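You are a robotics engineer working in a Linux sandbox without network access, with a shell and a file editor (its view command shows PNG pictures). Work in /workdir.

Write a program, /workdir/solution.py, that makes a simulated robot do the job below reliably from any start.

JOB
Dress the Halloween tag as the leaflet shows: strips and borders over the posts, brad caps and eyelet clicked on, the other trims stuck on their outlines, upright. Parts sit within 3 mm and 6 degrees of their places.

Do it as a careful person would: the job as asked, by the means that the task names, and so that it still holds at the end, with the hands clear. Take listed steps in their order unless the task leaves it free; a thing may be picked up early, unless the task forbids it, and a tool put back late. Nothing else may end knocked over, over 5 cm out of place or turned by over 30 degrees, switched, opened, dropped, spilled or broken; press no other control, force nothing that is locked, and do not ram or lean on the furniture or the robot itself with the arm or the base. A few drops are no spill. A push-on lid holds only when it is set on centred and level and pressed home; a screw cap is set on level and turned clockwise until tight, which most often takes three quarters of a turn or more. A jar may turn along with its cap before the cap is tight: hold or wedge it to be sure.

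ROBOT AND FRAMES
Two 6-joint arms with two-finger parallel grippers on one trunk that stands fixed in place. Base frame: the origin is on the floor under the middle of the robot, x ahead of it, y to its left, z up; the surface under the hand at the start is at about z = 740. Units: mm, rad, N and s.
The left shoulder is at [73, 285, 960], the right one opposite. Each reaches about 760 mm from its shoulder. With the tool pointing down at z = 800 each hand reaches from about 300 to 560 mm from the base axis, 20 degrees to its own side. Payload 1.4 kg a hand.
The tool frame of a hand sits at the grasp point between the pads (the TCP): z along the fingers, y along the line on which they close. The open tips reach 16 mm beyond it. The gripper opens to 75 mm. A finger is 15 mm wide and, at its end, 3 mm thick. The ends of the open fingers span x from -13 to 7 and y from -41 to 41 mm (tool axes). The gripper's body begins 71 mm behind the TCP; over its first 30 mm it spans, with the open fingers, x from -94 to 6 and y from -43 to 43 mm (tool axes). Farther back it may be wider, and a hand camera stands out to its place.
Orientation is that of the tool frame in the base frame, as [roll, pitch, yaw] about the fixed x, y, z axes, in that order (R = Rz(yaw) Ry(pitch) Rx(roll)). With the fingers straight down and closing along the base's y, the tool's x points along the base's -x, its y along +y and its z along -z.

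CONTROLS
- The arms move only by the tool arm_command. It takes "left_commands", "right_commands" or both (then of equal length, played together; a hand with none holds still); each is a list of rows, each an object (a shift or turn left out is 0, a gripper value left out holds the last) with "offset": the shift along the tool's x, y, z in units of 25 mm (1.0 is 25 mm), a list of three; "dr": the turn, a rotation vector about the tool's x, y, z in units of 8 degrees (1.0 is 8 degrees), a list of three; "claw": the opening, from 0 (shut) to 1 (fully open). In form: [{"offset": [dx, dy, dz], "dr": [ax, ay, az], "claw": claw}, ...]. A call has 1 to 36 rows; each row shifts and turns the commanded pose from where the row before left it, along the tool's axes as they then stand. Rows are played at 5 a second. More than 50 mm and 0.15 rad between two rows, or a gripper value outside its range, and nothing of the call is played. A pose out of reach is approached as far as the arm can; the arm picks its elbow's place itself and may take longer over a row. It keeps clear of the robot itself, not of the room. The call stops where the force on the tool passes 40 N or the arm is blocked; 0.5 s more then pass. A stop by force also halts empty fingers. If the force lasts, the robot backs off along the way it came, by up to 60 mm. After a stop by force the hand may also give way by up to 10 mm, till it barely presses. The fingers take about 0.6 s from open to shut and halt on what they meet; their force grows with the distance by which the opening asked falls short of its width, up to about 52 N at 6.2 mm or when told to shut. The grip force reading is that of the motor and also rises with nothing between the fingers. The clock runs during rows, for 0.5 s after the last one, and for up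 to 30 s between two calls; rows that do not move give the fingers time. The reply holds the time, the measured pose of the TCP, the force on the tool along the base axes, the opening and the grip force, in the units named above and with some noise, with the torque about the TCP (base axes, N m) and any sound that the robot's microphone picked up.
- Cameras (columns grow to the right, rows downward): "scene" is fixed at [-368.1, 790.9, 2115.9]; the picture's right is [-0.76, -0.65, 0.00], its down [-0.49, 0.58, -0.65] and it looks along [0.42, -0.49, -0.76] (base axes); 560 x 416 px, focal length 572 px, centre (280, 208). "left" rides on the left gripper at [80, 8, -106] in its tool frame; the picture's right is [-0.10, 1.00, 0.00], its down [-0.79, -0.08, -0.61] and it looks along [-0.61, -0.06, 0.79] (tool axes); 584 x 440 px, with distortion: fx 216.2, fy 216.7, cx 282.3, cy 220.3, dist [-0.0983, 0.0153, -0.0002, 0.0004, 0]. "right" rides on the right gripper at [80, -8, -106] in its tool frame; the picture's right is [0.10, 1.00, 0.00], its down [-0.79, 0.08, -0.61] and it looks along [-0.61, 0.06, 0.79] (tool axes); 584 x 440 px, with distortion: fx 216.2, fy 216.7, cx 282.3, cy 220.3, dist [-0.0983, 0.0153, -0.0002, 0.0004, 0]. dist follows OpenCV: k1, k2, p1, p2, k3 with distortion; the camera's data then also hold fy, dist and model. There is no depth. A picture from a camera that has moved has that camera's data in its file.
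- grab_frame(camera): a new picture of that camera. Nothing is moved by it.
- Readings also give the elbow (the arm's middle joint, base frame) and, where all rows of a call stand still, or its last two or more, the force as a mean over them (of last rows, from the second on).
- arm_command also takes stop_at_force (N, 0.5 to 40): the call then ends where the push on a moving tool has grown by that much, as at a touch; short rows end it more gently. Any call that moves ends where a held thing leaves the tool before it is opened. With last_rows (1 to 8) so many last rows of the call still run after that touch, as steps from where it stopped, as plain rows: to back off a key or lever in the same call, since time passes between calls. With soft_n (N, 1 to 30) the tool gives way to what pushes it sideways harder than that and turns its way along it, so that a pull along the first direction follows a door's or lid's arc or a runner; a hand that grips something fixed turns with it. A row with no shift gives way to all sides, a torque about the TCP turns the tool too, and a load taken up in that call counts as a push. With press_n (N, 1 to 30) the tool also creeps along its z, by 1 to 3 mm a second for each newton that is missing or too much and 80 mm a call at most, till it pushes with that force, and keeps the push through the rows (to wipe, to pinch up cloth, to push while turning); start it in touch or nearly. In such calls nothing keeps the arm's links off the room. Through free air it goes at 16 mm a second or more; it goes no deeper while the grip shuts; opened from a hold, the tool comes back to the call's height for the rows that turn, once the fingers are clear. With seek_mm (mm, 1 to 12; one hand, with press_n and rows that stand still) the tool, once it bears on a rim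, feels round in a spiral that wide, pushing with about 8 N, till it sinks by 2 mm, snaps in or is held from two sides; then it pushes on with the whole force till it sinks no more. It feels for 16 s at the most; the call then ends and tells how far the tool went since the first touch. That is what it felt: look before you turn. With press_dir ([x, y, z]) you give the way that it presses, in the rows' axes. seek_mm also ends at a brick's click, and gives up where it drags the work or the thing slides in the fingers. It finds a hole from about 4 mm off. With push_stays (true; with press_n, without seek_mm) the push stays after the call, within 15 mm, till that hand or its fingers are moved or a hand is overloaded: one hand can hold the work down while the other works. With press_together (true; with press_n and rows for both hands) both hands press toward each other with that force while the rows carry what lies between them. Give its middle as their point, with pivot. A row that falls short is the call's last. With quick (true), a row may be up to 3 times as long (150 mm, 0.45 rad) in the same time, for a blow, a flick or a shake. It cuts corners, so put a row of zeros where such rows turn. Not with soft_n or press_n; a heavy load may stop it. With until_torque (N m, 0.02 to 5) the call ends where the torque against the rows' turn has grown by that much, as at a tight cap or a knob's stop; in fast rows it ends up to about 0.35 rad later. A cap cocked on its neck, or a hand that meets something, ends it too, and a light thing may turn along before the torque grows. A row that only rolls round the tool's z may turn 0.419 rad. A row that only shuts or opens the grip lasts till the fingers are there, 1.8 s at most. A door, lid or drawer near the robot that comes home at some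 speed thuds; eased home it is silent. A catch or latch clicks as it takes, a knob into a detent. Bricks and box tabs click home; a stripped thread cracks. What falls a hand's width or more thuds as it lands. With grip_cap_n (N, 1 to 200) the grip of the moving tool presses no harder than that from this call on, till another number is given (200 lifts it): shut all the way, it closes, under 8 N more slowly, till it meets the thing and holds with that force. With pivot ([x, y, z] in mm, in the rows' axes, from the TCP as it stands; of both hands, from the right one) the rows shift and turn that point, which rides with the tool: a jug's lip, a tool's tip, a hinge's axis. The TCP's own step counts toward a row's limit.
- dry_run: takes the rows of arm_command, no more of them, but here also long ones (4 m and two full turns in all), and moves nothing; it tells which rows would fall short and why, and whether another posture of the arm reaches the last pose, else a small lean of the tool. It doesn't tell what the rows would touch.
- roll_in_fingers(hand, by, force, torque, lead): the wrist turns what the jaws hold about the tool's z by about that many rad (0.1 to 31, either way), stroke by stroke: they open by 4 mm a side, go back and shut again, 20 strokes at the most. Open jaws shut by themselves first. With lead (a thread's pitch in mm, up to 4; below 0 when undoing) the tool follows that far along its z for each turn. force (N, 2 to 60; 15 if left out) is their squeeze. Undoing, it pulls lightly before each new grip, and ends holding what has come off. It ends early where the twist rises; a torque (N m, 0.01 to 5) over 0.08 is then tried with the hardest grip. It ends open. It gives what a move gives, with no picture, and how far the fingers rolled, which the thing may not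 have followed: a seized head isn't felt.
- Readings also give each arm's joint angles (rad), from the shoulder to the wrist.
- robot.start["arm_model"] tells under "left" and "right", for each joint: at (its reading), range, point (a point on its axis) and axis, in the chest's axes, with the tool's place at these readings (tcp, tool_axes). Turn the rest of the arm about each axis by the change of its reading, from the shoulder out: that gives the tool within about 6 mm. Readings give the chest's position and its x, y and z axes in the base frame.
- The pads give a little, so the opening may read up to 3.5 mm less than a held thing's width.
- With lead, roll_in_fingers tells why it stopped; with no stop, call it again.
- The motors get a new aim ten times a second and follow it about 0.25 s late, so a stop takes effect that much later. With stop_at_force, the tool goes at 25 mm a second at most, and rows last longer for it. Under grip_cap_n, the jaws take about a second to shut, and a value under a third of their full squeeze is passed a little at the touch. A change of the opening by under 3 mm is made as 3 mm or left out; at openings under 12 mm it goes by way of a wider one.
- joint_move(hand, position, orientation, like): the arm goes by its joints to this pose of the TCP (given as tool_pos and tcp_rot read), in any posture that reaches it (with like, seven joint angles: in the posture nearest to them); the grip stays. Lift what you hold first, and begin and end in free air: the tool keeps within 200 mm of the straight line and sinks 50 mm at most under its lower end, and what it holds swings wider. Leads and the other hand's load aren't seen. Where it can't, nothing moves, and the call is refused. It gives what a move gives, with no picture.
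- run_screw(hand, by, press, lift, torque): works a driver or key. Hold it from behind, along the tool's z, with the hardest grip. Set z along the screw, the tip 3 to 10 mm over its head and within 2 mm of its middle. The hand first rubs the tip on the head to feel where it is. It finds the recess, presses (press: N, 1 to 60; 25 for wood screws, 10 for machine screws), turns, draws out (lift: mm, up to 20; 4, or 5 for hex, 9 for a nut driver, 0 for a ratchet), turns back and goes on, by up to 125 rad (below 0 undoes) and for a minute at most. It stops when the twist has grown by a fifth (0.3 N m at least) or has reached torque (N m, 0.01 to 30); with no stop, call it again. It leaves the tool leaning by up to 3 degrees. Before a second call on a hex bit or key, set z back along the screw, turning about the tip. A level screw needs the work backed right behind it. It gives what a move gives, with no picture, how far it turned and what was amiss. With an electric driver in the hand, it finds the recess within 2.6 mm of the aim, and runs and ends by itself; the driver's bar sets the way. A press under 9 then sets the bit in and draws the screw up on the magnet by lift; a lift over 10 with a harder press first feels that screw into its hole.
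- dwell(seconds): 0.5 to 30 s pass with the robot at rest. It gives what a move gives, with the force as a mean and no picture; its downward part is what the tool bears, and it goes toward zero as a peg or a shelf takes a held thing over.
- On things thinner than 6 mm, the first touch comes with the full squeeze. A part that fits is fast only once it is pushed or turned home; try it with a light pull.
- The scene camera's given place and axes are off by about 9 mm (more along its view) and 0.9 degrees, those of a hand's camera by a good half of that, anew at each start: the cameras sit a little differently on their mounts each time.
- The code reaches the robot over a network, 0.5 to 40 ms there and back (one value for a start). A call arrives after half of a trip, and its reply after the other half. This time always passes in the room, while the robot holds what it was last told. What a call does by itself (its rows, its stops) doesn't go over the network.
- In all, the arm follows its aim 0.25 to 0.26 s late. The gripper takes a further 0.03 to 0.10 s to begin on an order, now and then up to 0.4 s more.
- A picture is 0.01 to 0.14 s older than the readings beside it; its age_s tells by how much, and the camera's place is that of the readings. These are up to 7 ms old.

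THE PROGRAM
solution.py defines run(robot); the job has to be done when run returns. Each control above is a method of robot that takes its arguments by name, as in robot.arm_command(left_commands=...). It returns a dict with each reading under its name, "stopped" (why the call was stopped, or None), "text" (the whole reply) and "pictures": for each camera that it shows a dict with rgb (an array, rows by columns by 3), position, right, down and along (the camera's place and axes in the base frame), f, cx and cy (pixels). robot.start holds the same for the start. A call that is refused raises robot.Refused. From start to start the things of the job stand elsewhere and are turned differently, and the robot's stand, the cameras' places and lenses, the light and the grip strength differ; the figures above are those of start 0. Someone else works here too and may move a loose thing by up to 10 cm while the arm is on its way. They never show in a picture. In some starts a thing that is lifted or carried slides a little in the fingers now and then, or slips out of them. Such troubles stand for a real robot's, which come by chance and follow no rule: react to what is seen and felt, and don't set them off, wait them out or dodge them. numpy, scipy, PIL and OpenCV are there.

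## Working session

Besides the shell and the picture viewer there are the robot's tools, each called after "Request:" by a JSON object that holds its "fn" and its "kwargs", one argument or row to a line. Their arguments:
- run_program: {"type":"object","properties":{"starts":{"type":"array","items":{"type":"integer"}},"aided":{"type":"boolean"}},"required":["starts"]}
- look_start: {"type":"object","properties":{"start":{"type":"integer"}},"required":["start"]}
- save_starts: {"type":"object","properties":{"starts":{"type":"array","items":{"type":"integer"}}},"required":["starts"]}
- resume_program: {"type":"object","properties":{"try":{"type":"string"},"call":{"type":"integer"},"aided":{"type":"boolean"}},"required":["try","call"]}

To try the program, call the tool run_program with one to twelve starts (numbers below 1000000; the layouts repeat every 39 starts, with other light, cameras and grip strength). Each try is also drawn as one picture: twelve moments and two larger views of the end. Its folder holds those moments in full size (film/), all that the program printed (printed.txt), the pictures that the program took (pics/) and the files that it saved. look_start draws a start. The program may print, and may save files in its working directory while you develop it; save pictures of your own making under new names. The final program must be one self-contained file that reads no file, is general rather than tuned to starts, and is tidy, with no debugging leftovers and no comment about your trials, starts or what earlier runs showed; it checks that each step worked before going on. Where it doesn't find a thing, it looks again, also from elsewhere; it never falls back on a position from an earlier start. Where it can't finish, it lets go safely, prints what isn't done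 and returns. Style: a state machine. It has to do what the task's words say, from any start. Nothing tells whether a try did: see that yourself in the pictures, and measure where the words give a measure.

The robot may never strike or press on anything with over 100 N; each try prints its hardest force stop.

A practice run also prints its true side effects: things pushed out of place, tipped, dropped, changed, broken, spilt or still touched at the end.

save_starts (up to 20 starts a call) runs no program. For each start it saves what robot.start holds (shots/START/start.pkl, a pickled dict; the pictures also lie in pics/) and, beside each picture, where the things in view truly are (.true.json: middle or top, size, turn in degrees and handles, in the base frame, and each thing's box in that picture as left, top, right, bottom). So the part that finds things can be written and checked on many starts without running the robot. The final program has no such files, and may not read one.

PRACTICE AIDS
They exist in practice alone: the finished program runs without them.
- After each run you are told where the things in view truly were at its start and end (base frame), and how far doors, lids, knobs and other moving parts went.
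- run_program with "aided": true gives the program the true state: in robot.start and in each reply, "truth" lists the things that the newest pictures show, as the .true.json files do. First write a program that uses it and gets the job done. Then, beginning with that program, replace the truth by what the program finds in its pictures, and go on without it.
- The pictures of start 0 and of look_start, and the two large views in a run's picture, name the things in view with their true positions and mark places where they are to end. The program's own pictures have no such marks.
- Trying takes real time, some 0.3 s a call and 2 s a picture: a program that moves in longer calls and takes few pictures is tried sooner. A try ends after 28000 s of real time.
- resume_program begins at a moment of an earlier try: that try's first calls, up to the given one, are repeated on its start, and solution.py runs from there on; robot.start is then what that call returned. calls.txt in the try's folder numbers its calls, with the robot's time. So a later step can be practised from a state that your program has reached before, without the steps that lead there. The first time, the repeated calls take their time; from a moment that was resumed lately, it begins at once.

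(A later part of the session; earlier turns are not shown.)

```bash
cd /workdir; cat src/d_arm.py src/e_room.py
```

```text
# ---------------------------------------------------------------- one arm

JOINT_LOW = np.array([-2.583, -1.536, 0.035, -1.536, 0.035, -2.059])
JOINT_HIGH = np.array([3.019, 2.059, 3.054, 1.536, 3.107, 2.059])
UPPER_ARM, FOREARM, ELBOW_BEND, WRIST, TOOL = 264.0, 252.24, 0.2402, 74.0, np.array([44.0, 0.0, 166.3])
ELBOW_LEAST = 0.55                                      # a straighter arm cannot be steered
TRAIL = np.array([2.8, 11.5, 3.5, 3, 4.5, 3.8]) * 1e-3  # how far friction holds each joint behind its aim
RELUCTANCE = np.array([50, 170, 50, 40, 40, 15])        # mm per rad: fine steering spares the stickiest joint
STIFFNESS = np.array([80, 80, 80, 10, 10, 10]) * 1e3    # N mm per rad
FULL_GAP = 75.0
TAG_GUESS = (465.0, 30.0, 753.0)                        # the middle of the work area, in the base frame
FINGERTIP = np.array([(0, 0, TIP)])

# What the readings do not tell: one vector of errors, learnt from pictures of the tag.
OFFSET, PLAY, SAG, BASE, MOUNT = slice(0, 6), slice(6, 12), slice(12, 15), slice(15, 21), slice(21, 27)
ERROR_SIZES = np.r_[[0.04] * 6, [0.0015] * 6, [0.004] * 3, [80, 80, 10], [0.02, 0.02, 0.08], [3.5, 3.5, 6], [0.006] * 3]


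def spin(axis, angle):
    c, s = math.cos(angle), math.sin(angle)
    return np.array([[[1, 0, 0], [0, c, -s], [0, s, c]], [[c, 0, s], [0, 1, 0], [-s, 0, c]],
                     [[c, -s, 0], [s, c, 0], [0, 0, 1]]][axis])


def tool_turn(yaw, tilt=0.0, roll=0.0):
    """Fingers down, then leant: tilt swings them away from the camera, roll lowers one of them."""
    return spin(2, yaw) @ spin(0, roll) @ spin(1, -tilt) @ np.diag([-1.0, 1.0, -1.0])


def links(sign, q):
    """The tool's pose in the base frame, and each joint's axis and a point on it."""
    turn = spin(2, sign * q[0])
    points, axes = [np.array([60.0, -300.0 * sign, 960.0])], [sign * EZ] + [turn[:, 1]] * 3
    points.append(points[0] + 20 * turn[:, 0])
    for angle, link in zip(q[1:4], ((0, 0, UPPER_ARM), (-60, 0, 245), (0, 0, WRIST))):
        turn = turn @ spin(1, angle)
        points.append(points[-1] + turn @ link)
    axes.append(sign * turn[:, 0])
    turn = turn @ spin(0, sign * (q[4] - math.pi / 2)) @ spin(2, sign * q[5])
    return frame(points[-1] + turn @ TOOL, turn), np.array(axes + [sign * turn[:, 2]]), np.array(points + points[-1:])


def joints_of(sign, pose):
    """Joint angles for a tool pose in the base frame, or None when the arm is too short."""
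    wrist = pose[:3, 3] - pose[:3, :3] @ TOOL - (60.0, -300.0 * sign, 960.0)
    heading = math.atan2(wrist[1], wrist[0])
    turn = spin(2, -heading) @ pose[:3, :3]
    pitch = (math.atan2(turn[0, 2], turn[2, 2]) + 1) % (2 * math.pi) - 1
    out, up = math.hypot(wrist[0], wrist[1]) - WRIST * math.sin(pitch) - 20, wrist[2] - WRIST * math.cos(pitch)
    bend = (out * out + up * up - UPPER_ARM ** 2 - FOREARM ** 2) / (2 * UPPER_ARM * FOREARM)
    if abs(bend) > 1:
        return None
    elbow = math.acos(bend)
    shoulder = math.atan2(out, up) - math.atan2(FOREARM * math.sin(elbow), UPPER_ARM + FOREARM * bend)
    return np.array([sign * heading, shoulder, elbow + ELBOW_BEND, pitch - shoulder - elbow - ELBOW_BEND,
                     math.pi / 2 - sign * math.asin(np.clip(turn[1, 2], -1, 1)),
                     sign * math.atan2(turn[1, 0], turn[1, 1])])


def weight_on_joints(q):
    """Rough gravity torque on shoulder, elbow and wrist, N m."""
    lean = np.sin(np.cumsum(q[1:4]) - (0, ELBOW_BEND, 0))
    return np.cumsum((lean * (8.5, 5.0, 1.0))[::-1])[::-1]


@functools.lru_cache(64)
def about_shoulder(sign, *six):
    hub = frame((60.0, -300.0 * sign, 960.0))
    return hub @ twist(np.array(six)) @ inv(hub)


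def camera_given(picture):
    u, _, v = np.linalg.svd(np.array([picture["right"], picture["down"], picture["along"]]).T)
    return frame(picture["position"], u @ v)


class Arm:
    """Moves one hand to true poses in the tag's frame, and learns its own errors from what it sees."""

    def __init__(self, robot, side):
        self.robot, self.side, self.sign = robot, side, -1 if side == "left" else 1
        self.errors, self.cov = np.zeros(len(ERROR_SIZES)), np.diag(ERROR_SIZES ** 2)
        self.from_base = inv(frame(TAG_GUESS))
        self.q, self.aim_known, self.parked = None, True, False
        self.note(robot.start)
        self.aim = self.q.copy()
        self.given_mount = inv(links(self.sign, self.q)[0]) @ camera_given(robot.start["pictures"][side])

    def note(self, reply):
        side = self.side
        self.reply = reply
        self.gap, self.squeeze = reply[side + "_finger_gap"], reply[side + "_finger_force"]
        self.moved_to(frame(reply[side + "_tool_pos"], Rotation.from_euler("xyz", reply[side + "_tcp_rot"]).as_matrix()))

    def moved_to(self, reading):
        """Take a new reading; the play of each joint is forgotten as it turns."""
        q = joints_of(self.sign, reading)
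        if q is None:
            q = np.delete(self.reply[self.side + "_joint angles"], 2)
        if self.q is not None:
            keep = np.ones(len(self.errors))
            keep[PLAY] = 0.9 * np.exp(-abs(q - self.q) / 0.3)
            self.errors *= keep
            self.cov = self.cov * np.outer(keep, keep) + np.diag((1 - keep ** 2) * ERROR_SIZES ** 2)
        self.q = q

    def joint_errors(self, q, errors):
        return errors[OFFSET] + errors[PLAY] + np.r_[0, errors[SAG] * weight_on_joints(q), 0, 0]

    def base(self, errors=None):
        """The base frame as this arm finds it."""
        return self.from_base @ about_shoulder(self.sign, *(self.errors if errors is None else errors)[BASE])

    def pose_at(self, q, errors=None):
        errors = self.errors if errors is None else errors
        return self.base(errors) @ links(self.sign, q + self.joint_errors(q, errors))[0]

    def mount(self, errors=None):
        return self.given_mount @ twist((self.errors if errors is None else errors)[MOUNT])

    @property
    def pose(self):
        return self.pose_at(self.q)

    def joints_for(self, pose, margin=0.0):
        """The readings at which the tool truly has this pose, or None where it is out of reach."""
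        q = joints_of(self.sign, inv(self.base()) @ pose)
        if q is None:
            return None
        q = q - self.joint_errors(q, self.errors)
        within = (q > JOINT_LOW + margin).all() and (q < JOINT_HIGH - margin).all() and q[2] > ELBOW_LEAST - 0.15 + 2 * margin
        return q if within else None

    def rates(self, points, q):
        """How points that ride with the tool move with each joint: points by axes by joints."""
        tool, axes, pivots = links(self.sign, q)
        return np.cross(axes, carry(tool, points)[:, None] - pivots).transpose(0, 2, 1)

    def camera(self, errors=None):
        return self.pose_at(self.q, errors) @ self.mount(errors)

    def doubt(self, place):
        """For a pose that follows from the errors: its rates of change with them, and its covariance."""
        back, steps = inv(place(self.errors)), ERROR_SIZES * 1e-3
        rate = np.array([untwist(back @ place(self.errors + step)) for step in np.diag(steps)]).T / steps
        return rate, rate @ self.cov @ rate.T + spread(0.1, 0.03)

    def learn(self, place, pose, cov):
        """Take in that such a pose has turned out to be this one, with this covariance."""
        rate, doubt = self.doubt(place)
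        gain = self.cov @ rate.T @ np.linalg.inv(doubt)
        for _ in range(3):
            self.errors = self.errors + gain @ untwist(inv(place(self.errors)) @ pose)
        self.cov = self.cov - gain @ (doubt - cov) @ gain.T

    def snap(self):
        picture = self.robot.grab_frame(camera=self.side)["pictures"][self.side]
        self.moved_to(camera_given(picture) @ inv(self.given_mount))
        view = View(picture)
        view.pose = self.camera()
        view.blockers = hand_blockers(self.pose, self.gap)
        return view

    def see_fingers(self, picture):
        """Learn how the camera sits on its mount from the open fingers in its picture."""
        def place(errors):
            return inv(self.mount(errors))

        view, shape, doubt = View(picture), finger_shape(self.gap), self.doubt(place)[1]
        guess = place(self.errors)
        fit = max((view.fit(shape, guess, doubt, 14, frame(EZ * depth) @ guess) for depth in (0, -7, 7)),
                  key=lambda fit: fit.score)
        if fit.score > 0.45:
            self.learn(place, fit.pose, fit.cov)
        return fit.score > 0.45

    def see_tag(self, view, search=False, learn=True):
        """Correct the view's pose, and the errors, by the tag in the picture."""
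        def place(errors):
            return inv(self.camera(errors))

        doubt = self.doubt(place)[1]
        reach = np.clip(2 + 2 * math.sqrt(doubt[:3, :3].trace()), 4, 10)
        starts = [None]
        if search:
            starts += [view.fit(TAG_BODY, pose, spread(15, 4), 10).pose
                       for pose in view.scan(TAG_BODY, np.zeros(2), search, 0, np.arange(-15, 16, 3) * DEG, 3.0)]
        fit = max((view.fit(TAG, np.eye(4), doubt, reach if start is None else 4, start) for start in starts),
                  key=lambda fit: fit.count)
        if fit.score < 0.4 or fit.count < 40:
            return None
        correction = inv(fit.pose)
        if learn:
            self.learn(place, inv(correction @ view.pose), fit.cov)
        view.pose = correction @ view.pose
        view.blockers = hand_blockers(view.pose @ inv(self.mount()), self.gap) + view.blockers[5:]
        return fit

    def row(self, start, end):
        step = untwist(inv(links(self.sign, start)[0]) @ links(self.sign, end)[0])
        return {"offset": (step[:3] / 25).tolist(), "dr": (step[3:] / (8 * DEG)).tolist()}

    def allows(self, goals):
        """Whether the robot itself would let the arm go through these joint angles."""
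        goals = [self.aim, *goals[::-1 - len(goals) // 36][::-1]]
        rows = [self.row(a, b) for a, b in zip(goals, goals[1:])]
        try:
            return "every row is in reach" in self.robot.dry_run(**{self.side + "_commands": rows})["text"]
        except self.robot.Refused:
            return False

    def play(self, aims, gap=None, **options):
        """Send the arm through these joint aims, as rows that keep within a row's limits."""
        rows, self.sounds, self.parked = [], "", False
        for aim in aims:
            whole = self.row(self.aim, aim)
            count = int(max(norm(whole["offset"]) / 1.7, norm(whole["dr"]) / 0.92, abs(aim - self.aim).max() / 0.16)) + 1
            steps = np.linspace(self.aim, aim, count + 1)
            rows += [self.row(a, b) for a, b in zip(steps, steps[1:])]
            self.aim = np.array(aim)
        if gap is not None:
            rows[0]["claw"] = float(np.clip(gap / FULL_GAP, 0, 1))
        for first in range(0, len(rows), 36):
            self.note(self.robot.arm_command(**{self.side + "_commands": rows[first:first + 36]}, **options))
            self.sounds += "".join(line for line in self.reply["text"].splitlines() if line.startswith("heard"))
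            if self.reply["stopped"]:
                self.aim, self.aim_known = self.q.copy(), False
                return False
        return True

    def renew_aim(self):
        """After a stop, tell the robot the aim in full.  For free air only."""
        if not self.aim_known:
            pose = links(self.sign, self.aim)[0]
            with contextlib.suppress(self.robot.Refused):
                self.note(self.robot.joint_move(hand=self.side, position=pose[:3, 3].tolist(),
                                                orientation=Rotation.from_matrix(pose[:3, :3]).as_euler("xyz").tolist()))
                self.aim_known = not self.reply["stopped"]

    def follow(self, goals, gap=None, rest=0):
        """Go through these joint angles, each joint aiming ahead by what its friction costs."""
        path = np.array([self.q, *goals])
        index = np.arange(len(path))
        ahead = path[np.minimum(index + 2, index[-1])] - path[np.maximum(index - 2, 0)]
        aims = path + TRAIL * np.clip(ahead / 3e-3, -1, 1)
        return self.play([*aims, *[aims[-1]] * rest], gap)

    def line_to(self, pose, pitch):
        """Joint angles along the straight way to a pose, as far as it is in reach."""
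        start = self.pose
        count = int(max(norm(pose[:3, 3] - start[:3, 3]) / pitch, norm(rotvec(inv(start) @ pose)) / 0.06)) + 1
        goals = (self.joints_for(blend(start, pose, (k + 1) / count)) for k in range(count))
        return [q for q in goals if q is not None] or [self.q]

    def glide(self, pose, pitch=2.5, rest=0):
        return self.follow(self.line_to(pose, pitch), rest=rest)

    def miss(self, pose, points):
        """How far points of the tool are from where this pose puts them: sideways and in height."""
        apart = carry(self.pose, points) - carry(pose, points)
        return np.linalg.norm(apart[:, :2], axis=1).max(), abs(apart[:, 2]).max()

    def steer(self, pose, points=FINGERTIP, sideways=1.0, height=1.0, tries=4):
        """Correct the pose in small steps until these points of the tool are close enough."""
        points = np.r_[points, points.mean(0) + 10 * np.r_[np.eye(3), -np.eye(3)]]
        for _ in range(tries):
            if (np.array(self.miss(pose, points[:-6])) < (sideways, height)).all():
                return True
            wanted = (carry(pose, points) - carry(self.pose, points)).ravel()
            rates = (self.base()[:3, :3] @ self.rates(points, self.q)).reshape(-1, 6)
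            step = np.linalg.solve(rates.T @ rates + np.diag(RELUCTANCE ** 2) * len(points), rates.T @ wanted)
            if not self.follow([self.q + step]):
                break
        return False

    def push(self, point, forces):
        """Press down at this point of the tool with each force in turn: the soft joints are the spring."""
        give = -self.rates(np.array([point]), self.q)[0, 2] / STIFFNESS
        return self.play([self.q + give * force for force in forces])

    def grip(self, gap, force=None):
        options = {} if force is None else {"grip_cap_n": force}
        return self.play([self.aim] * 2, gap, **options)


# ---------------------------------------------------------------- keeping clear

def blocks(half_x, half_y, top, *centres):
    return [prism(box(-half_x, half_x, -half_y, half_y) + centre, BOARD_Z, top) for centre in pairs(*centres)]


# What is built onto the board: the tag with its posts and its nest, and the stands that the parts come on.
FIXTURES = [prism(BOARD, TABLE_Z, BOARD_Z), prism(TAG_OUTLINE, BOARD_Z, 0),
            *(prism(ring(2.5, 8, post), 0, POST_HEIGHT) for post in POSTS),
            *blocks(11, 3, 0, 65, 63, 65, -63, -82, 63, -82, -63), *blocks(3, 10, 0, 123, 24, 123, -24, -123, 24, -123, -24),
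            *blocks(5, 5, STAND_Z, 60, 105, 60, -105, -60, 105, -60, -105), *blocks(6, 6, STAND_Z, 35, 200, 35, 260),
            *blocks(10.5, 6, STAND_Z, 100, 200, 100, 260), *blocks(21, 32, STAND_Z, -40, 230),
            *blocks(3, 11, STAND_Z, -124, 230), *blocks(9, 12, STAND_Z, 95, -190, 95, -270),
            *blocks(9, 9, STAND_Z, 20, -170, 20, -230, 20, -290), *blocks(10, 10, STAND_Z, -60, -230)]
LEAFLET_FOOT, LEAFLET_LEAN, LEAFLET_TOP, LEAFLET_HALF_WIDTH = 164, 25 * DEG, 262, 215
SHELF_CORNER = (146, 0, 890)        # the upper front edge of the robot's own shoulder plate, in the base frame
BODY_ROOM = 4.0


def skin(rings, pitch):
    """Points round a body that is given as rectangles: z, x range, y range."""
    return np.concatenate([edge(box(*cut[1:]), cut[0], LIGHT, pitch)[:, :3] for cut in rings] +
                          [at_height(box(*cut[1:]), cut[0]) for cut in rings])


def finger_rings(*levels):
    return [[np.interp(-z, -FINGER_CUTS[:, 0], column) for column in FINGER_CUTS.T] for z in levels]


FINGER_SKIN = np.r_[skin(finger_rings(TIP, 12, 9, 6, 3, 0), 3.5), skin(finger_rings(-4, -8, -13, -18, -24, -32), 7)]
BODY_SKIN = np.r_[skin([(-43, -92, 8, -36, 36), (-64, -94, 11, -45, 45), (-125, -94, 11, -45, 45), (-190, -94, 11, -45, 45)], 18),
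                  skin([(z, 66, 102, -24, 24) for z in (-97, -138)], 10)]


@functools.lru_cache(256)
def finger_points(gap):
    return np.r_[FINGER_SKIN + EY * gap / 2, (FINGER_SKIN + EY * gap / 2) * (1, -1, 1)]


class Relief:
    """The heights of all that a hand must keep off, as maps with cells of 1 mm."""

    CORNER, CELLS = np.array([-520, -700]), (880, 1400)

    def __init__(self, bodies, base):
        heights = np.full(self.CELLS, TABLE_Z, np.float32)
        for corners in sorted(bodies, key=lambda corners: corners[:, 2].max()):
            outline = np.round((corners[:, :2] - self.CORNER)[:, ::-1] * 8).astype(np.int32)
            cv2.fillConvexPoly(heights, cv2.convexHull(outline), float(corners[:, 2].max()), shift=3)
        self.highest = float(heights.max())
        x, y = (np.arange(count) + low for count, low in zip(self.CELLS, self.CORNER))
        slope = np.minimum((x[x > LEAFLET_FOOT] - LEAFLET_FOOT) / math.tan(LEAFLET_LEAN) + TABLE_Z + 10, LEAFLET_TOP)
        heights[np.ix_(x > LEAFLET_FOOT, abs(y) < LEAFLET_HALF_WIDTH)] = slope[:, None]
        shelf = carry(base, SHELF_CORNER)
        heights[x < shelf[0]] = shelf[2]
        self.maps = [heights] + [cv2.dilate(heights, cv2.getStructuringElement(cv2.MORPH_ELLIPSE, (size, size)))
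                                 for size in (3, 11)]

    def height(self, points, margin=0):
        """The ground under points; margin 1 and 2 take in what stands up to 1 and 5 mm aside."""
        cells = np.clip(np.round(np.asarray(points)[..., :2] - self.CORNER).astype(int), 0, np.array(self.CELLS) - 1)
        return self.maps[margin][cells[..., 0], cells[..., 1]]

    def over(self, points, margin):
        return float((points[:, 2] - self.height(points, margin)).min())

    def room(self, tool, gap, margin=1):
        """How far the hand could sink from this pose before it touches."""
        return min(self.over(carry(tool, finger_points(round(gap))), margin), self.over(carry(tool, BODY_SKIN), 2) - BODY_ROOM)


def raised(tool, points, level):
    """The tool lifted until none of these points that ride with it is under the level."""
    return shifted(tool, EZ * max(0.0, level - carry(tool, points)[:, 2].min()))


def route(arm, relief, start, goal, gap, load=np.zeros((0, 3))):
    """Joint angles that lead from one pose over everything to another, or None."""
    points = np.r_[finger_points(round(gap))[::3], BODY_SKIN, load]
    level = relief.highest + 12

    def leg(a, b):
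        ends = arm.joints_for(a), arm.joints_for(b)
        if ends[0] is None or ends[1] is None:
            return None
        count = int(max(norm(b[:3, 3] - a[:3, 3]) / 28, abs(ends[1] - ends[0]).max() / 0.085, norm(rotvec(inv(a) @ b)) / 0.085)) + 2
        goals = []
        for time in np.arange(1, count + 1) / count:
            share = time - math.sin(2 * math.pi * time) / (4 * math.pi)
            swung = arm.pose_at(ends[0] + (ends[1] - ends[0]) * share)
            straight = frame(a[:3, 3] + (b[:3, 3] - a[:3, 3]) * share, swung[:3, :3])
            for pose in (raised(straight, points, level), raised(swung, points, level)):
                q = arm.joints_for(pose)
                if q is not None and relief.over(carry(pose, points), 2) > 3:
                    break
            else:
                return None
            goals.append(q)
        return goals

    first, last = raised(start, points, level), raised(goal, points, level)
    hubs = [arm.base() @ frame((x, -arm.sign * y, z), tool_turn(arm.sign * yaw * DEG, 10 * DEG))
            for x, y, z, yaw in ((360, 230, 850, 15), (330, 300, 940, 0), (340, 100, 900, 35))]
    for stops in ([], *([hub] for hub in hubs), *([shifted(first, EZ * 70), hub, shifted(last, EZ * 70)] for hub in hubs)):
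        stops = [first, *stops, last]
        legs = [leg(a, b) for a, b in zip(stops, stops[1:])]
        if None not in legs:
            rise = [arm.joints_for(blend(start, first, share)) for share in (0.1, 0.25, 0.5, 0.8, 1, 1)]
            fall = [arm.joints_for(blend(last, goal, share)) for share in (0.4, 0.75, 1)]
            goals = rise * int(first[2, 3] > start[2, 3] + 4) + sum(legs, []) + fall * int(last[2, 3] > goal[2, 3] + 1)
            return [q for q in goals if q is not None]
    return None
```

```bash
cd /workdir; cat dev/e12.py; cat tools/lib.py tools/show.py tools/lay.py
```

```text
import pickle,os,re,sys,time
np.set_printoptions(precision=1,suppress=True,linewidth=200)
LOG=[]
def P(p,yaw=0,tilt=0,roll=0): return frame(p,tool_turn(yaw*DEG,tilt*DEG,roll*DEG))
def rec(arm,view,tag,**k):
    LOG.append(dict(side=arm.side,tag=tag,rgb=view.rgb.astype(np.uint8),focal=view.focal,centre=view.centre,dist=view.dist,pose=view.pose.copy(),q=arm.q.copy(),gap=arm.gap,tool=arm.pose,mount=arm.mount(),**k))
def look(arm,tag,search=False,v=None,**k):
    v=v or arm.snap(); before=v.pose.copy(); f=arm.see_tag(v,search); rec(arm,v,tag,tagfit=f and (f.score,f.count),before=before,**k); return f
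def go(arm,pose,gap=None,check=True):
    rel=Relief(FIXTURES+[prism(ring(5),0,18)],arm.base())
    for k in range(12):
        if arm.joints_for(pose,.06) is not None and rel.room(pose,gap or arm.gap)>3:
            g=route(arm,rel,arm.pose,pose,max(arm.gap,gap or 0))
            if g and arm.allows(g):
                ok=arm.follow(g,gap,rest=1)
                if not ok: print('STOP',arm.reply['stopped'])
                return True
            elif g: print('not allowed',arm.side,(inv(arm.base())@pose)[:3,3],arm.robot.dry_run(**{arm.side+'_commands':[arm.row(a,b) for a,b in zip([arm.aim]+g[::-1-len(g)//36][::-1],g[::-1-len(g)//36][::-1])]})['text'][:200])
            else: print('no route',arm.side,arm.pose[:3,3],pose[:3,3])
        if not check: return False
        home=carry(arm.base(),(350,-220*arm.sign,880)); pose=shifted(pose,unit(home-pose[:3,3])*18)
    return False
def park(arm): go(arm,arm.base()@P((250,-480*arm.sign,960),-25*arm.sign,10))
def run(robot):
    n=int(re.search(r'start(\d+)',os.getcwd()).group(1)); sys.path.insert(0,'/workdir/tools')
    from lay import LAY,ORG
    things=[(t['name'],np.array(t['centre'])-ORG[n%39],t) for t in LAY[n%39]]
    L,R=Arm(robot,'left'),Arm(robot,'right')
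    try:
        for arm in (L,R):
            ok=arm.see_fingers(robot.start['pictures'][arm.side]); v=View(robot.start['pictures'][arm.side]); v.pose=arm.camera(); v.blockers=hand_blockers(arm.pose,75)
            arm.seen=look(arm,'start',200,v) is not None; print(arm.side,ok,arm.seen,end='; ')
        for arm,other in ((R,L),(L,R)):
            park(other); s=-arm.sign
            if not arm.seen:
                for b,yaw in (((340,150*s,920),-25*s),((380,200*s,900),-60*s),((340,40*s,920),0)):
                    go(arm,arm.base()@P(b,yaw,10))
                    if look(arm,'seek',200): break
            for k,(p,y,t,r) in enumerate((((-70,150*s,140),-10*s,-5,0),((-100,170*s,80),-85*s,5,0),((0,30*s,55),-60*s,20,0),((-20,30*s,55),0,15,0),((-40,10*s,55),-35*s,-10,15*s))):
                go(arm,P(p,y,t,r)); look(arm,'cal',60 if k<2 else False)
            if arm is R:
                for p,y,t in (((-110,-260,100),-65,-5),((60,-300,100),0,15)):
                    go(arm,P(p,y,t)); look(arm,'extra')
                todo=[x for x in things if x[0] in('brad cap','tufted eyelet') or x[0]=='paper rosette']
            else: todo=[x for x in things if x[0] in('chipboard bat',)]
            for name,c,t in sorted(todo,key=lambda x:x[1][1]):
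                b=carry(inv(arm.base()),c); h=math.degrees(math.atan2(b[1]+300*arm.sign,b[0]-60))
                for dy,tl in ((20,10),(20,25),(60,10),(-60,10),(0,40),(90,0),(-90,0)):
                    Rm=tool_turn((h+dy)*DEG,tl*DEG)
                    if go(arm,frame(c+EZ*28-Rm@(0,0,11),Rm),36,False): look(arm,'over '+name,true=c,thing=t); break
                else: print('cannot see',name,b)
    finally: pickle.dump(LOG,open('log.pkl','wb'))
    print('tag fits',[d['tagfit'][1] if d['tagfit'] else 0 for d in LOG])
import sys,glob,pickle,time
sys.path.insert(0,'/workdir/tools')
src=''.join(open(f).read() for f in sorted(glob.glob('/workdir/src/*.py')))
open('/workdir/tmp/_lib.py','w').write(src)
exec(compile(src,'/workdir/tmp/_lib.py','exec'))
np.set_printoptions(precision=2,suppress=True,linewidth=200)
def save(f,im): cv2.imwrite(f,np.clip(im,0,255).astype(np.uint8)[...,::-1] if im.ndim==3 else np.clip(im,0,255).astype(np.uint8))
def draw(view,items,s=3,crop=None,reach=1.5):
    im=cv2.resize(np.clip(view.rgb,0,255).astype(np.uint8),None,fx=s,fy=s,interpolation=cv2.INTER_CUBIC); allp=[]
    for shape,pose in items:
        rows=view.probes(shape,pose)
        if not len(rows): continue
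        off,_,con,us=view.measure(rows,pose,reach); px=view.project(carry(pose,rows[:,:3])); allp.append(px)
        for p,o,c,u in zip(px,off,con,us):
            col=(0,255,0) if abs(o)<.8 and c>shape.contrast*.7 else (255,0,0) if u else (0,128,255)
            cv2.circle(im,tuple(int(round(v)) for v in ((p+.5)*s-.5)*4),4,col,-1,cv2.LINE_AA,2)
    if crop is not None:
        if len(crop)==2:
            c=np.concatenate(allp).mean(0) if allp else (292,150); x0=int(np.clip(c[0]-crop[0]/2,0,584-crop[0])); y0=int(np.clip(c[1]-crop[1]/2,0,440-crop[1])); crop=(x0,y0,x0+crop[0],y0+crop[1])
        im=im[crop[1]*s:crop[3]*s,crop[0]*s:crop[2]*s].copy()
    return im
def sheet(f,ims,cols):
    h=max(i.shape[0] for i in ims); w=max(i.shape[1] for i in ims); rows=-(-len(ims)//cols); M=np.zeros((rows*h,cols*w,3),np.uint8)
    for k,i in enumerate(ims): M[k//cols*h:k//cols*h+i.shape[0],k%cols*w:k%cols*w+i.shape[1]]=np.clip(i,0,255)
    save(f,M)
def label(im,t):
    im=np.ascontiguousarray(im); cv2.putText(im,str(t),(3,13),0,.45,(0,0,0),3); cv2.putText(im,str(t),(3,13),0,.45,(0,255,255),1); return im
def given(d):
    U,_,V=np.linalg.svd(np.array([d['right'],d['down'],d['along']]).T); return frame(d['position'],U@V)
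def mkview(d):
    v=View(dict(rgb=d['rgb'],f=d['focal'][0],fy=d['focal'][1],cx=d['centre'][0]+.5,cy=d['centre'][1]+.5,dist=d['dist'])); v.pose=d['pose'].copy(); return v
gam=lambda im,g=.6:255*(np.clip(im,0,255)/255.)**g
big=lambda im,s:cv2.resize(np.asarray(im,np.float32),None,fx=s,fy=s,interpolation=cv2.INTER_CUBIC)
def planeview(v,origin,a,b,ra,rb,s,step=10,g=.6,marks=True):
    """columns along a (range ra), rows along b (range rb, increasing upward)"""
    A=np.arange(ra[0],ra[1],1/s); B=np.arange(rb[1],rb[0],-1/s)
    P=np.asarray(origin,float)+A[None,:,None]*np.asarray(a,float)+B[:,None,None]*np.asarray(b,float)
    m=np.ascontiguousarray(gam(v.sample(v.project(P)),g).astype(np.uint8))
    if marks: gridon(m,ra,rb,s,step)
    return m
def gridon(m,ra,rb,s,step=10):
    for x in range(-(-ra[0]//step)*step,ra[1],step):
        c=int(round((x-ra[0])*s)); cv2.putText(m,str(x),(c-8,10),0,.35,(0,255,255),1)
        for y in range(-(-rb[0]//step)*step,rb[1],step):
            r=int(round((rb[1]-y)*s)); cv2.drawMarker(m,(c,r),(0,255,255),0,3); cv2.putText(m,str(y),(1,r+4),0,.35,(0,255,255),1)
    return m
exec(open('/workdir/tools/lib.py').read())
# show.py run pattern cols [x0 y0 x1 y1 scale]
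import re
L=pickle.load(open(glob.glob('/workdir/runs/%s*/log.pkl'%sys.argv[1])[0],'rb')); pat=sys.argv[2]; cols=int(sys.argv[3]); c=[float(a) for a in sys.argv[4:]] or [0,0,584,280,1]
x0,y0,x1,y1=map(int,c[:4]); ims=[label(big(gam(d['rgb'][y0:y1,x0:x1],.7),c[4]).clip(0,255).astype(np.uint8),'%d %s %s'%(k,d['side'][0],d['tag'])) for k,d in enumerate(L) if re.search(pat,'%d %s %s'%(k,d['side'],d['tag']))]
print(len(ims)); sheet('/workdir/tmp/a.png',ims[:24],cols)
import json,pickle,numpy as np
LAY={}; ORG={}
for s in range(39):
    th={}
    for cam in('scene','left','right'):
        for t in json.load(open(f'/workdir/shots/{s}/pics/000_{cam}.true.json'))['things']: th[(t['name'],tuple(t['centre']))]=t
    LAY[s]=list(th.values())
    c=[t for t in LAY[s] if 'cat' in t['name']][0]['centre']; ORG[s]=np.array([c[0]+40,c[1]-230,753.])
if __name__=='__main__':
  for s,T in LAY.items():
    o=ORG[s]
    f=lambda t:'%d,%d,%d'%tuple(np.array(t['centre'])-o)+(' t%d'%t['tilt'] if t['tilt']>3 and 'eyelet' not in t['name'] else '')+(' y%d t%d'%(t['yaw'],t['tilt']) if 'eyelet' in t['name'] else '')
    print(s,o[:2].astype(int),'R:',' | '.join(f(t) for t in T if 'rosette' in t['name']),' C:',' | '.join(f(t) for t in T if 'cap' in t['name']),' E:',' | '.join(f(t) for t in T if 'eyelet' in t['name']))
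```

```bash
cd /workdir; cat src/*.py dev/e12.py > solution.py; python3 -c "import ast;ast.parse(open('solution.py').read())"
```

```text
(no output)
```

Request:
{"fn": "run_program", "kwargs": {
  "starts": [2,4,7,12,16,20,22,31]
}}

```text
start 2: the program ran to its end; ended at 93 s after 67 calls; force stops 0; side effects: none; picture: runs/027_start2/film.png
truly, at the start (base frame, mm): glitter strip middle [490.0, 190.0, 757.0], turned -90.0 degrees; glitter strip middle [490.0, -20.0, 757.0], turned -90.0 degrees; pumpkin border middle [590.0, 315.0, 757.0], turned -90.0 degrees; bone border middle [525.0, 315.0, 757.0], turned -90.0 degrees; cat picture middle [450.0, 315.0, 759.0], turned -90.0 degrees; poison label middle [585.0, -105.0, 760.0], turned -90.0 degrees; venom label middle [585.0, -185.0, 760.0], turned -90.0 degrees; paper rosette middle [452.0, -98.0, 755.0], turned 87.0 degrees; paper rosette middle [516.0, -198.0, 763.0], turned -167.0 degrees; paper rosette middle [464.0, -166.0, 755.0], turned 69.0 degrees; chipboard bat middle [366.0, 315.0, 760.0], turned -90.0 degrees; brad cap middle [282.0, 155.0, 746.0], turned -19.0 degrees; brad cap middle [389.0, -58.0, 754.0], turned -45.0 degrees; brad cap middle [291.0, 67.0, 746.0], turned 45.0 degrees; brad cap middle [645.0, -286.0, 746.0], turned -41.0 degrees; tufted eyelet middle [460.0, -282.0, 749.0], turned -87.0 degrees
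truly, at the end (base frame, mm): glitter strip middle [490.0, 190.0, 757.0], turned -90.0 degrees; glitter strip middle [490.0, -20.0, 757.0], turned -90.0 degrees; pumpkin border middle [590.0, 315.0, 757.0], turned -90.0 degrees; bone border middle [525.0, 315.0, 757.0], turned -90.0 degrees; cat picture middle [450.0, 315.0, 759.0], turned -90.0 degrees; poison label middle [585.0, -105.0, 760.0], turned -90.0 degrees; venom label middle [585.0, -185.0, 760.0], turned -90.0 degrees; paper rosette middle [452.0, -98.0, 755.0], turned 87.0 degrees; paper rosette middle [516.0, -198.0, 763.0], turned -167.0 degrees; paper rosette middle [464.0, -166.0, 755.0], turned 69.0 degrees; chipboard bat middle [366.0, 315.0, 760.0], turned -90.0 degrees; brad cap middle [282.0, 155.0, 746.0], turned -19.0 degrees; brad cap middle [389.0, -58.0, 754.0], turned -45.0 degrees; brad cap middle [291.0, 67.0, 746.0], turned 45.0 degrees; brad cap middle [645.0, -286.0, 746.0], turned -41.0 degrees; tufted eyelet middle [460.0, -282.0, 749.0], turned -87.0 degrees
left True True; right True True; tag fits [399, 329, 419, 276, 630, 596, 109, 79, 245, 0, 330, 429, 265, 222, 146, 546, 197, 375, 244, 553, 551, 531, 324]

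start 4: the program ran to its end; ended at 97 s after 67 calls; force stops 0; side effects: none; picture: runs/027_start4/film.png
truly, at the start (base frame, mm): glitter strip middle [540.0, 90.0, 757.0], turned -90.0 degrees; glitter strip middle [540.0, -120.0, 757.0], turned -90.0 degrees; pumpkin border middle [640.0, 215.0, 757.0], turned -90.0 degrees; bone border middle [575.0, 215.0, 757.0], turned -90.0 degrees; cat picture middle [500.0, 215.0, 759.0], turned -90.0 degrees; poison label middle [635.0, -205.0, 760.0], turned -90.0 degrees; venom label middle [635.0, -285.0, 760.0], turned -90.0 degrees; paper rosette middle [522.0, -201.0, 755.0], turned 178.0 degrees; paper rosette middle [560.0, -245.0, 763.0], turned -90.0 degrees; paper rosette middle [560.0, -305.0, 763.0], turned -90.0 degrees; chipboard bat middle [416.0, 215.0, 760.0], turned -90.0 degrees; brad cap middle [449.0, -195.0, 754.0], turned 131.0 degrees; brad cap middle [450.0, -247.0, 754.0], turned -12.0 degrees; brad cap middle [366.0, -322.0, 754.0], turned 57.0 degrees; brad cap middle [435.0, -370.0, 746.0], turned -82.0 degrees; tufted eyelet middle [409.0, -411.0, 749.0], turned 147.0 degrees
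truly, at the end (base frame, mm): glitter strip middle [540.0, 90.0, 757.0], turned -90.0 degrees; glitter strip middle [540.0, -120.0, 757.0], turned -90.0 degrees; pumpkin border middle [640.0, 215.0, 757.0], turned -90.0 degrees; bone border middle [575.0, 215.0, 757.0], turned -90.0 degrees; cat picture middle [500.0, 215.0, 759.0], turned -90.0 degrees; poison label middle [635.0, -205.0, 760.0], turned -90.0 degrees; venom label middle [635.0, -285.0, 760.0], turned -90.0 degrees; paper rosette middle [522.0, -201.0, 755.0], turned 178.0 degrees; paper rosette middle [560.0, -245.0, 763.0], turned -90.0 degrees; paper rosette middle [560.0, -305.0, 763.0], turned -90.0 degrees; chipboard bat middle [416.0, 215.0, 760.0], turned -90.0 degrees; brad cap middle [449.0, -195.0, 754.0], turned 131.0 degrees; brad cap middle [450.0, -247.0, 754.0], turned -12.0 degrees; brad cap middle [366.0, -322.0, 754.0], turned 57.0 degrees; brad cap middle [435.0, -370.0, 746.0], turned -82.0 degrees; tufted eyelet middle [409.0, -411.0, 749.0], turned 147.0 degrees
left True True; right True True; tag fits [380, 310, 287, 299, 597, 597, 149, 139, 390, 272, 309, 182, 0, 228, 0, 376, 176, 381, 274, 617, 590, 160, 496]

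start 7: the program ran to its end; ended at 92 s after 67 calls; force stops 0; side effects: none; picture: runs/027_start7/film.png
truly, at the start (base frame, mm): glitter strip middle [490.0, 90.0, 757.0], turned -90.0 degrees; glitter strip middle [490.0, -120.0, 757.0], turned -90.0 degrees; pumpkin border middle [590.0, 215.0, 757.0], turned -90.0 degrees; bone border middle [525.0, 215.0, 757.0], turned -90.0 degrees; cat picture middle [450.0, 215.0, 759.0], turned -90.0 degrees; poison label middle [585.0, -205.0, 760.0], turned -90.0 degrees; venom label middle [585.0, -285.0, 760.0], turned -90.0 degrees; paper rosette middle [519.0, -159.0, 755.0], turned -84.0 degrees; paper rosette middle [452.0, -284.0, 755.0], turned -41.0 degrees; paper rosette middle [526.0, -261.0, 757.0], turned -12.0 degrees; chipboard bat middle [366.0, 215.0, 760.0], turned -90.0 degrees; brad cap middle [622.0, -293.0, 754.0], turned 163.0 degrees; brad cap middle [445.0, -178.0, 754.0], turned 37.0 degrees; brad cap middle [560.0, -368.0, 746.0], turned -157.0 degrees; brad cap middle [628.0, -367.0, 746.0], turned 141.0 degrees; tufted eyelet middle [335.0, -70.0, 757.0], turned 52.0 degrees
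truly, at the end (base frame, mm): glitter strip middle [490.0, 90.0, 757.0], turned -90.0 degrees; glitter strip middle [490.0, -120.0, 757.0], turned -90.0 degrees; pumpkin border middle [590.0, 215.0, 757.0], turned -90.0 degrees; bone border middle [525.0, 215.0, 757.0], turned -90.0 degrees; cat picture middle [450.0, 215.0, 759.0], turned -90.0 degrees; poison label middle [585.0, -205.0, 760.0], turned -90.0 degrees; venom label middle [585.0, -285.0, 760.0], turned -90.0 degrees; paper rosette middle [519.0, -159.0, 755.0], turned -84.0 degrees; paper rosette middle [452.0, -284.0, 755.0], turned -41.0 degrees; paper rosette middle [526.0, -261.0, 757.0], turned -12.0 degrees; chipboard bat middle [366.0, 215.0, 760.0], turned -90.0 degrees; brad cap middle [622.0, -293.0, 754.0], turned 163.0 degrees; brad cap middle [445.0, -178.0, 754.0], turned 37.0 degrees; brad cap middle [560.0, -368.0, 746.0], turned -157.0 degrees; brad cap middle [628.0, -367.0, 746.0], turned 141.0 degrees; tufted eyelet middle [335.0, -70.0, 757.0], turned 52.0 degrees
left True True; right True True; tag fits [373, 309, 391, 272, 590, 579, 412, 55, 189, 90, 0, 96, 363, 431, 263, 455, 335, 384, 242, 570, 551, 294, 397]

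start 12: the program ran to its end; ended at 92 s after 64 calls; force stops 0; side effects: none; picture: runs/027_start12/film.png
truly, at the start (base frame, mm): glitter strip middle [540.0, 190.0, 757.0], turned -90.0 degrees; glitter strip middle [540.0, -20.0, 757.0], turned -90.0 degrees; pumpkin border middle [640.0, 315.0, 757.0], turned -90.0 degrees; bone border middle [575.0, 315.0, 757.0], turned -90.0 degrees; cat picture middle [500.0, 315.0, 759.0], turned -90.0 degrees; poison label middle [635.0, -105.0, 760.0], turned -90.0 degrees; venom label middle [635.0, -185.0, 760.0], turned -90.0 degrees; paper rosette middle [579.0, -106.0, 755.0], turned 155.0 degrees; paper rosette middle [504.0, -161.0, 755.0], turned 9.0 degrees; paper rosette middle [525.0, -200.0, 755.0], turned -172.0 degrees; chipboard bat middle [416.0, 315.0, 760.0], turned -90.0 degrees; brad cap middle [336.0, -38.0, 746.0], turned -139.0 degrees; brad cap middle [759.0, -153.0, 746.0], turned -62.0 degrees; brad cap middle [328.0, -183.0, 746.0], turned -28.0 degrees; brad cap middle [514.0, -242.0, 754.0], turned 23.0 degrees; tufted eyelet middle [331.0, -123.0, 749.0], turned 154.0 degrees
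truly, at the end (base frame, mm): glitter strip middle [540.0, 190.0, 757.0], turned -90.0 degrees; glitter strip middle [540.0, -20.0, 757.0], turned -90.0 degrees; pumpkin border middle [640.0, 315.0, 757.0], turned -90.0 degrees; bone border middle [575.0, 315.0, 757.0], turned -90.0 degrees; cat picture middle [500.0, 315.0, 759.0], turned -90.0 degrees; poison label middle [635.0, -105.0, 760.0], turned -90.0 degrees; venom label middle [635.0, -185.0, 760.0], turned -90.0 degrees; paper rosette middle [579.0, -106.0, 755.0], turned 155.0 degrees; paper rosette middle [504.0, -161.0, 755.0], turned 9.0 degrees; paper rosette middle [525.0, -200.0, 755.0], turned -172.0 degrees; chipboard bat middle [416.0, 315.0, 760.0], turned -90.0 degrees; brad cap middle [336.0, -38.0, 746.0], turned -139.0 degrees; brad cap middle [759.0, -153.0, 746.0], turned -62.0 degrees; brad cap middle [328.0, -183.0, 746.0], turned -28.0 degrees; brad cap middle [514.0, -242.0, 754.0], turned 23.0 degrees; tufted eyelet middle [331.0, -123.0, 749.0], turned 154.0 degrees
left True True; right True True; cannot see brad cap [ 743.3 -150.3  732.3]
tag fits [402, 213, 311, 306, 570, 544, 42, 60, 234, 321, 328, 0, 258, 0, 413, 112, 348, 262, 581, 575, 511, 314]

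start 16: the program ran to its end; ended at 91 s after 70 calls; force stops 0; side effects: none; picture: runs/027_start16/film.png
truly, at the start (base frame, mm): glitter strip middle [540.0, 40.0, 757.0], turned -90.0 degrees; glitter strip middle [540.0, -170.0, 757.0], turned -90.0 degrees; pumpkin border middle [640.0, 165.0, 757.0], turned -90.0 degrees; bone border middle [575.0, 165.0, 757.0], turned -90.0 degrees; cat picture middle [500.0, 165.0, 759.0], turned -90.0 degrees; poison label middle [635.0, -255.0, 760.0], turned -90.0 degrees; venom label middle [635.0, -335.0, 760.0], turned -90.0 degrees; paper rosette middle [560.0, -235.0, 763.0], turned -90.0 degrees; paper rosette middle [560.0, -295.0, 763.0], turned -90.0 degrees; paper rosette middle [541.0, -346.0, 757.0], turned -19.0 degrees; chipboard bat middle [416.0, 165.0, 760.0], turned -90.0 degrees; brad cap middle [340.0, 8.0, 746.0], turned 33.0 degrees; brad cap middle [336.0, -139.0, 746.0], turned -76.0 degrees; brad cap middle [498.0, -259.0, 754.0], turned 100.0 degrees; brad cap middle [664.0, -202.0, 754.0], turned -128.0 degrees; tufted eyelet middle [434.0, -203.0, 757.0], turned 106.0 degrees
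truly, at the end (base frame, mm): glitter strip middle [540.0, 40.0, 757.0], turned -90.0 degrees; glitter strip middle [540.0, -170.0, 757.0], turned -90.0 degrees; pumpkin border middle [640.0, 165.0, 757.0], turned -90.0 degrees; bone border middle [575.0, 165.0, 757.0], turned -90.0 degrees; cat picture middle [500.0, 165.0, 759.0], turned -90.0 degrees; poison label middle [635.0, -255.0, 760.0], turned -90.0 degrees; venom label middle [635.0, -335.0, 760.0], turned -90.0 degrees; paper rosette middle [560.0, -235.0, 763.0], turned -90.0 degrees; paper rosette middle [560.0, -295.0, 763.0], turned -90.0 degrees; paper rosette middle [541.0, -346.0, 757.0], turned -19.0 degrees; chipboard bat middle [416.0, 165.0, 760.0], turned -90.0 degrees; brad cap middle [340.0, 8.0, 746.0], turned 33.0 degrees; brad cap middle [336.0, -139.0, 746.0], turned -76.0 degrees; brad cap middle [498.0, -259.0, 754.0], turned 100.0 degrees; brad cap middle [664.0, -202.0, 754.0], turned -128.0 degrees; tufted eyelet middle [434.0, -203.0, 757.0], turned 106.0 degrees
left True True; right True False; tag fits [293, 0, 510, 371, 325, 611, 593, 417, 99, 307, 460, 572, 442, 581, 192, 215, 84, 351, 331, 291, 570, 555, 49, 439]

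start 20: the program ran to its end; ended at 99 s after 71 calls; force stops 0; side effects: none; picture: runs/027_start20/film.png
truly, at the start (base frame, mm): glitter strip middle [540.0, 240.0, 757.0], turned -90.0 degrees; glitter strip middle [540.0, 30.0, 757.0], turned -90.0 degrees; pumpkin border middle [640.0, 365.0, 757.0], turned -90.0 degrees; bone border middle [575.0, 365.0, 757.0], turned -90.0 degrees; cat picture middle [500.0, 365.0, 759.0], turned -90.0 degrees; poison label middle [635.0, -55.0, 760.0], turned -90.0 degrees; venom label middle [635.0, -135.0, 760.0], turned -90.0 degrees; paper rosette middle [517.0, -78.0, 755.0], turned -81.0 degrees; paper rosette middle [503.0, -158.0, 755.0], turned 146.0 degrees; paper rosette middle [559.0, -112.0, 758.0], turned -180.0 degrees; chipboard bat middle [416.0, 365.0, 760.0], turned -90.0 degrees; brad cap middle [376.0, 244.0, 754.0], turned -51.0 degrees; brad cap middle [438.0, -180.0, 754.0], turned -74.0 degrees; brad cap middle [372.0, -81.0, 754.0], turned -84.0 degrees; brad cap middle [459.0, -106.0, 754.0], turned 171.0 degrees; tufted eyelet middle [357.0, 11.0, 755.0], turned 155.0 degrees
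truly, at the end (base frame, mm): glitter strip middle [540.0, 240.0, 757.0], turned -90.0 degrees; glitter strip middle [540.0, 30.0, 757.0], turned -90.0 degrees; pumpkin border middle [640.0, 365.0, 757.0], turned -90.0 degrees; bone border middle [575.0, 365.0, 757.0], turned -90.0 degrees; cat picture middle [500.0, 365.0, 759.0], turned -90.0 degrees; poison label middle [635.0, -55.0, 760.0], turned -90.0 degrees; venom label middle [635.0, -135.0, 760.0], turned -90.0 degrees; paper rosette middle [517.0, -78.0, 755.0], turned -81.0 degrees; paper rosette middle [503.0, -158.0, 755.0], turned 146.0 degrees; paper rosette middle [559.0, -112.0, 758.0], turned -180.0 degrees; chipboard bat middle [416.0, 365.0, 760.0], turned -90.0 degrees; brad cap middle [376.0, 244.0, 754.0], turned -51.0 degrees; brad cap middle [404.0, -137.0, 754.0], turned -82.0 degrees; brad cap middle [372.0, -81.0, 754.0], turned -84.0 degrees; brad cap middle [459.0, -106.0, 754.0], turned 171.0 degrees; tufted eyelet middle [357.0, 11.0, 755.0], turned 155.0 degrees
left True True; right True False; STOP stopped in row 35 (right hand): the arm was blocked (forearm on something outside); the commanded pose is now the measured one
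tag fits [484, 0, 0, 304, 230, 292, 467, 449, 448, 0, 310, 51, 177, 302, 41, 0, 160, 150, 268, 441, 329, 621, 593, 565, 301]

start 22: the program ran to its end; ended at 92 s after 67 calls; force stops 0; side effects: none; picture: runs/027_start22/film.png
truly, at the start (base frame, mm): glitter strip middle [440.0, 90.0, 757.0], turned -90.0 degrees; glitter strip middle [440.0, -120.0, 757.0], turned -90.0 degrees; pumpkin border middle [540.0, 215.0, 757.0], turned -90.0 degrees; bone border middle [475.0, 215.0, 757.0], turned -90.0 degrees; cat picture middle [400.0, 215.0, 759.0], turned -90.0 degrees; poison label middle [535.0, -205.0, 760.0], turned -90.0 degrees; venom label middle [535.0, -285.0, 760.0], turned -90.0 degrees; paper rosette middle [459.0, -148.0, 755.0], turned -172.0 degrees; paper rosette middle [460.0, -245.0, 763.0], turned -90.0 degrees; paper rosette middle [460.0, -305.0, 763.0], turned -90.0 degrees; chipboard bat middle [316.0, 215.0, 760.0], turned -90.0 degrees; brad cap middle [359.0, -375.0, 746.0], turned -33.0 degrees; brad cap middle [383.0, -203.0, 754.0], turned -59.0 degrees; brad cap middle [251.0, -267.0, 749.0], turned 45.0 degrees; brad cap middle [296.0, -11.0, 754.0], turned 48.0 degrees; tufted eyelet middle [538.0, -379.0, 749.0], turned -87.0 degrees
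truly, at the end (base frame, mm): glitter strip middle [440.0, 90.0, 757.0], turned -90.0 degrees; glitter strip middle [440.0, -120.0, 757.0], turned -90.0 degrees; pumpkin border middle [540.0, 215.0, 757.0], turned -90.0 degrees; bone border middle [475.0, 215.0, 757.0], turned -90.0 degrees; cat picture middle [400.0, 215.0, 759.0], turned -90.0 degrees; poison label middle [535.0, -205.0, 760.0], turned -90.0 degrees; venom label middle [535.0, -285.0, 760.0], turned -90.0 degrees; paper rosette middle [459.0, -148.0, 755.0], turned -172.0 degrees; paper rosette middle [460.0, -245.0, 763.0], turned -90.0 degrees; paper rosette middle [460.0, -305.0, 763.0], turned -90.0 degrees; chipboard bat middle [316.0, 215.0, 760.0], turned -90.0 degrees; brad cap middle [359.0, -375.0, 746.0], turned -33.0 degrees; brad cap middle [383.0, -203.0, 754.0], turned -59.0 degrees; brad cap middle [251.0, -267.0, 749.0], turned 45.0 degrees; brad cap middle [296.0, -11.0, 754.0], turned 48.0 degrees; tufted eyelet middle [538.0, -379.0, 749.0], turned -87.0 degrees
left True True; right True True; tag fits [462, 602, 406, 289, 616, 597, 533, 106, 251, 93, 312, 471, 0, 534, 256, 484, 617, 406, 267, 600, 580, 488, 408]

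start 31: the program ran to its end; ended at 94 s after 67 calls; force stops 0; side effects: none; picture: runs/027_start31/film.png
truly, at the start (base frame, mm): glitter strip middle [490.0, 140.0, 757.0], turned -90.0 degrees; glitter strip middle [490.0, -70.0, 757.0], turned -90.0 degrees; pumpkin border middle [590.0, 265.0, 757.0], turned -90.0 degrees; bone border middle [525.0, 265.0, 757.0], turned -90.0 degrees; cat picture middle [450.0, 265.0, 759.0], turned -90.0 degrees; poison label middle [585.0, -155.0, 760.0], turned -90.0 degrees; venom label middle [585.0, -235.0, 760.0], turned -90.0 degrees; paper rosette middle [458.0, -90.0, 755.0], turned -52.0 degrees; paper rosette middle [477.0, -203.0, 755.0], turned -94.0 degrees; paper rosette middle [510.0, -255.0, 763.0], turned -90.0 degrees; chipboard bat middle [366.0, 265.0, 760.0], turned -90.0 degrees; brad cap middle [335.0, 61.0, 754.0], turned -134.0 degrees; brad cap middle [540.0, -320.0, 746.0], turned -21.0 degrees; brad cap middle [536.0, -339.0, 746.0], turned 46.0 degrees; brad cap middle [385.0, -292.0, 754.0], turned 86.0 degrees; tufted eyelet middle [279.0, -107.0, 749.0], turned -101.0 degrees
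truly, at the end (base frame, mm): glitter strip middle [490.0, 140.0, 757.0], turned -90.0 degrees; glitter strip middle [490.0, -70.0, 757.0], turned -90.0 degrees; pumpkin border middle [590.0, 265.0, 757.0], turned -90.0 degrees; bone border middle [525.0, 265.0, 757.0], turned -90.0 degrees; cat picture middle [450.0, 265.0, 759.0], turned -90.0 degrees; poison label middle [585.0, -155.0, 760.0], turned -90.0 degrees; venom label middle [585.0, -235.0, 760.0], turned -90.0 degrees; paper rosette middle [458.0, -90.0, 755.0], turned -52.0 degrees; paper rosette middle [477.0, -203.0, 755.0], turned -94.0 degrees; paper rosette middle [510.0, -255.0, 763.0], turned -90.0 degrees; chipboard bat middle [366.0, 265.0, 760.0], turned -90.0 degrees; brad cap middle [335.0, 61.0, 754.0], turned -134.0 degrees; brad cap middle [601.0, -329.0, 746.0], turned -23.0 degrees; brad cap middle [536.0, -339.0, 746.0], turned 46.0 degrees; brad cap middle [385.0, -292.0, 754.0], turned 86.0 degrees; tufted eyelet middle [279.0, -107.0, 749.0], turned -101.0 degrees
left True True; right True True; tag fits [530, 268, 369, 222, 569, 578, 175, 77, 198, 125, 160, 250, 363, 322, 0, 290, 568, 427, 305, 609, 583, 467, 484]
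```

```bash
cd /workdir; cat runs/027_start20/calls.txt | cut -c1-260 | head -40; ls runs/027_start20 runs/027_start20/film
```

```text
1 0.6 s dry_run
2 4.8 s arm_command
3 4.8 s dry_run
4 7.6 s arm_command
5 7.6 s grab_frame
6 7.9 s dry_run
7 10.8 s arm_command
8 10.9 s grab_frame
9 11.2 s dry_run
10 14.7 s arm_command
11 14.8 s grab_frame
12 15.0 s dry_run
13 19.3 s arm_command
14 19.3 s grab_frame
15 19.5 s dry_run
16 21.9 s arm_command
17 21.9 s grab_frame
18 22.0 s dry_run
19 25.7 s arm_command
20 25.8 s grab_frame
21 25.9 s grab_frame
22 26.0 s dry_run
23 29.9 s arm_command
24 30.0 s grab_frame
25 30.0 s dry_run
26 34.0 s arm_command
27 34.0 s grab_frame
28 34.1 s dry_run
29 38.0 s arm_command
30 38.1 s grab_frame
31 38.2 s dry_run
32 42.3 s arm_command
33 42.3 s grab_frame
34 42.5 s dry_run
35 46.2 s arm_command
36 46.2 s grab_frame
37 46.3 s dry_run
38 48.9 s arm_command
39 48.9 s grab_frame
40 49.0 s dry_run
runs/027_start20:
calls.txt
film
film.png
log.pkl
pics
printed.txt
solution.py

runs/027_start20/film:
00_0s.png
01_8s.png
02_22s.png
03_30s.png
04_38s.png
05_53s.png
06_59s.png
07_69s.png
08_77s.png
09_85s.png
10_99s.png
11_99s.png
```

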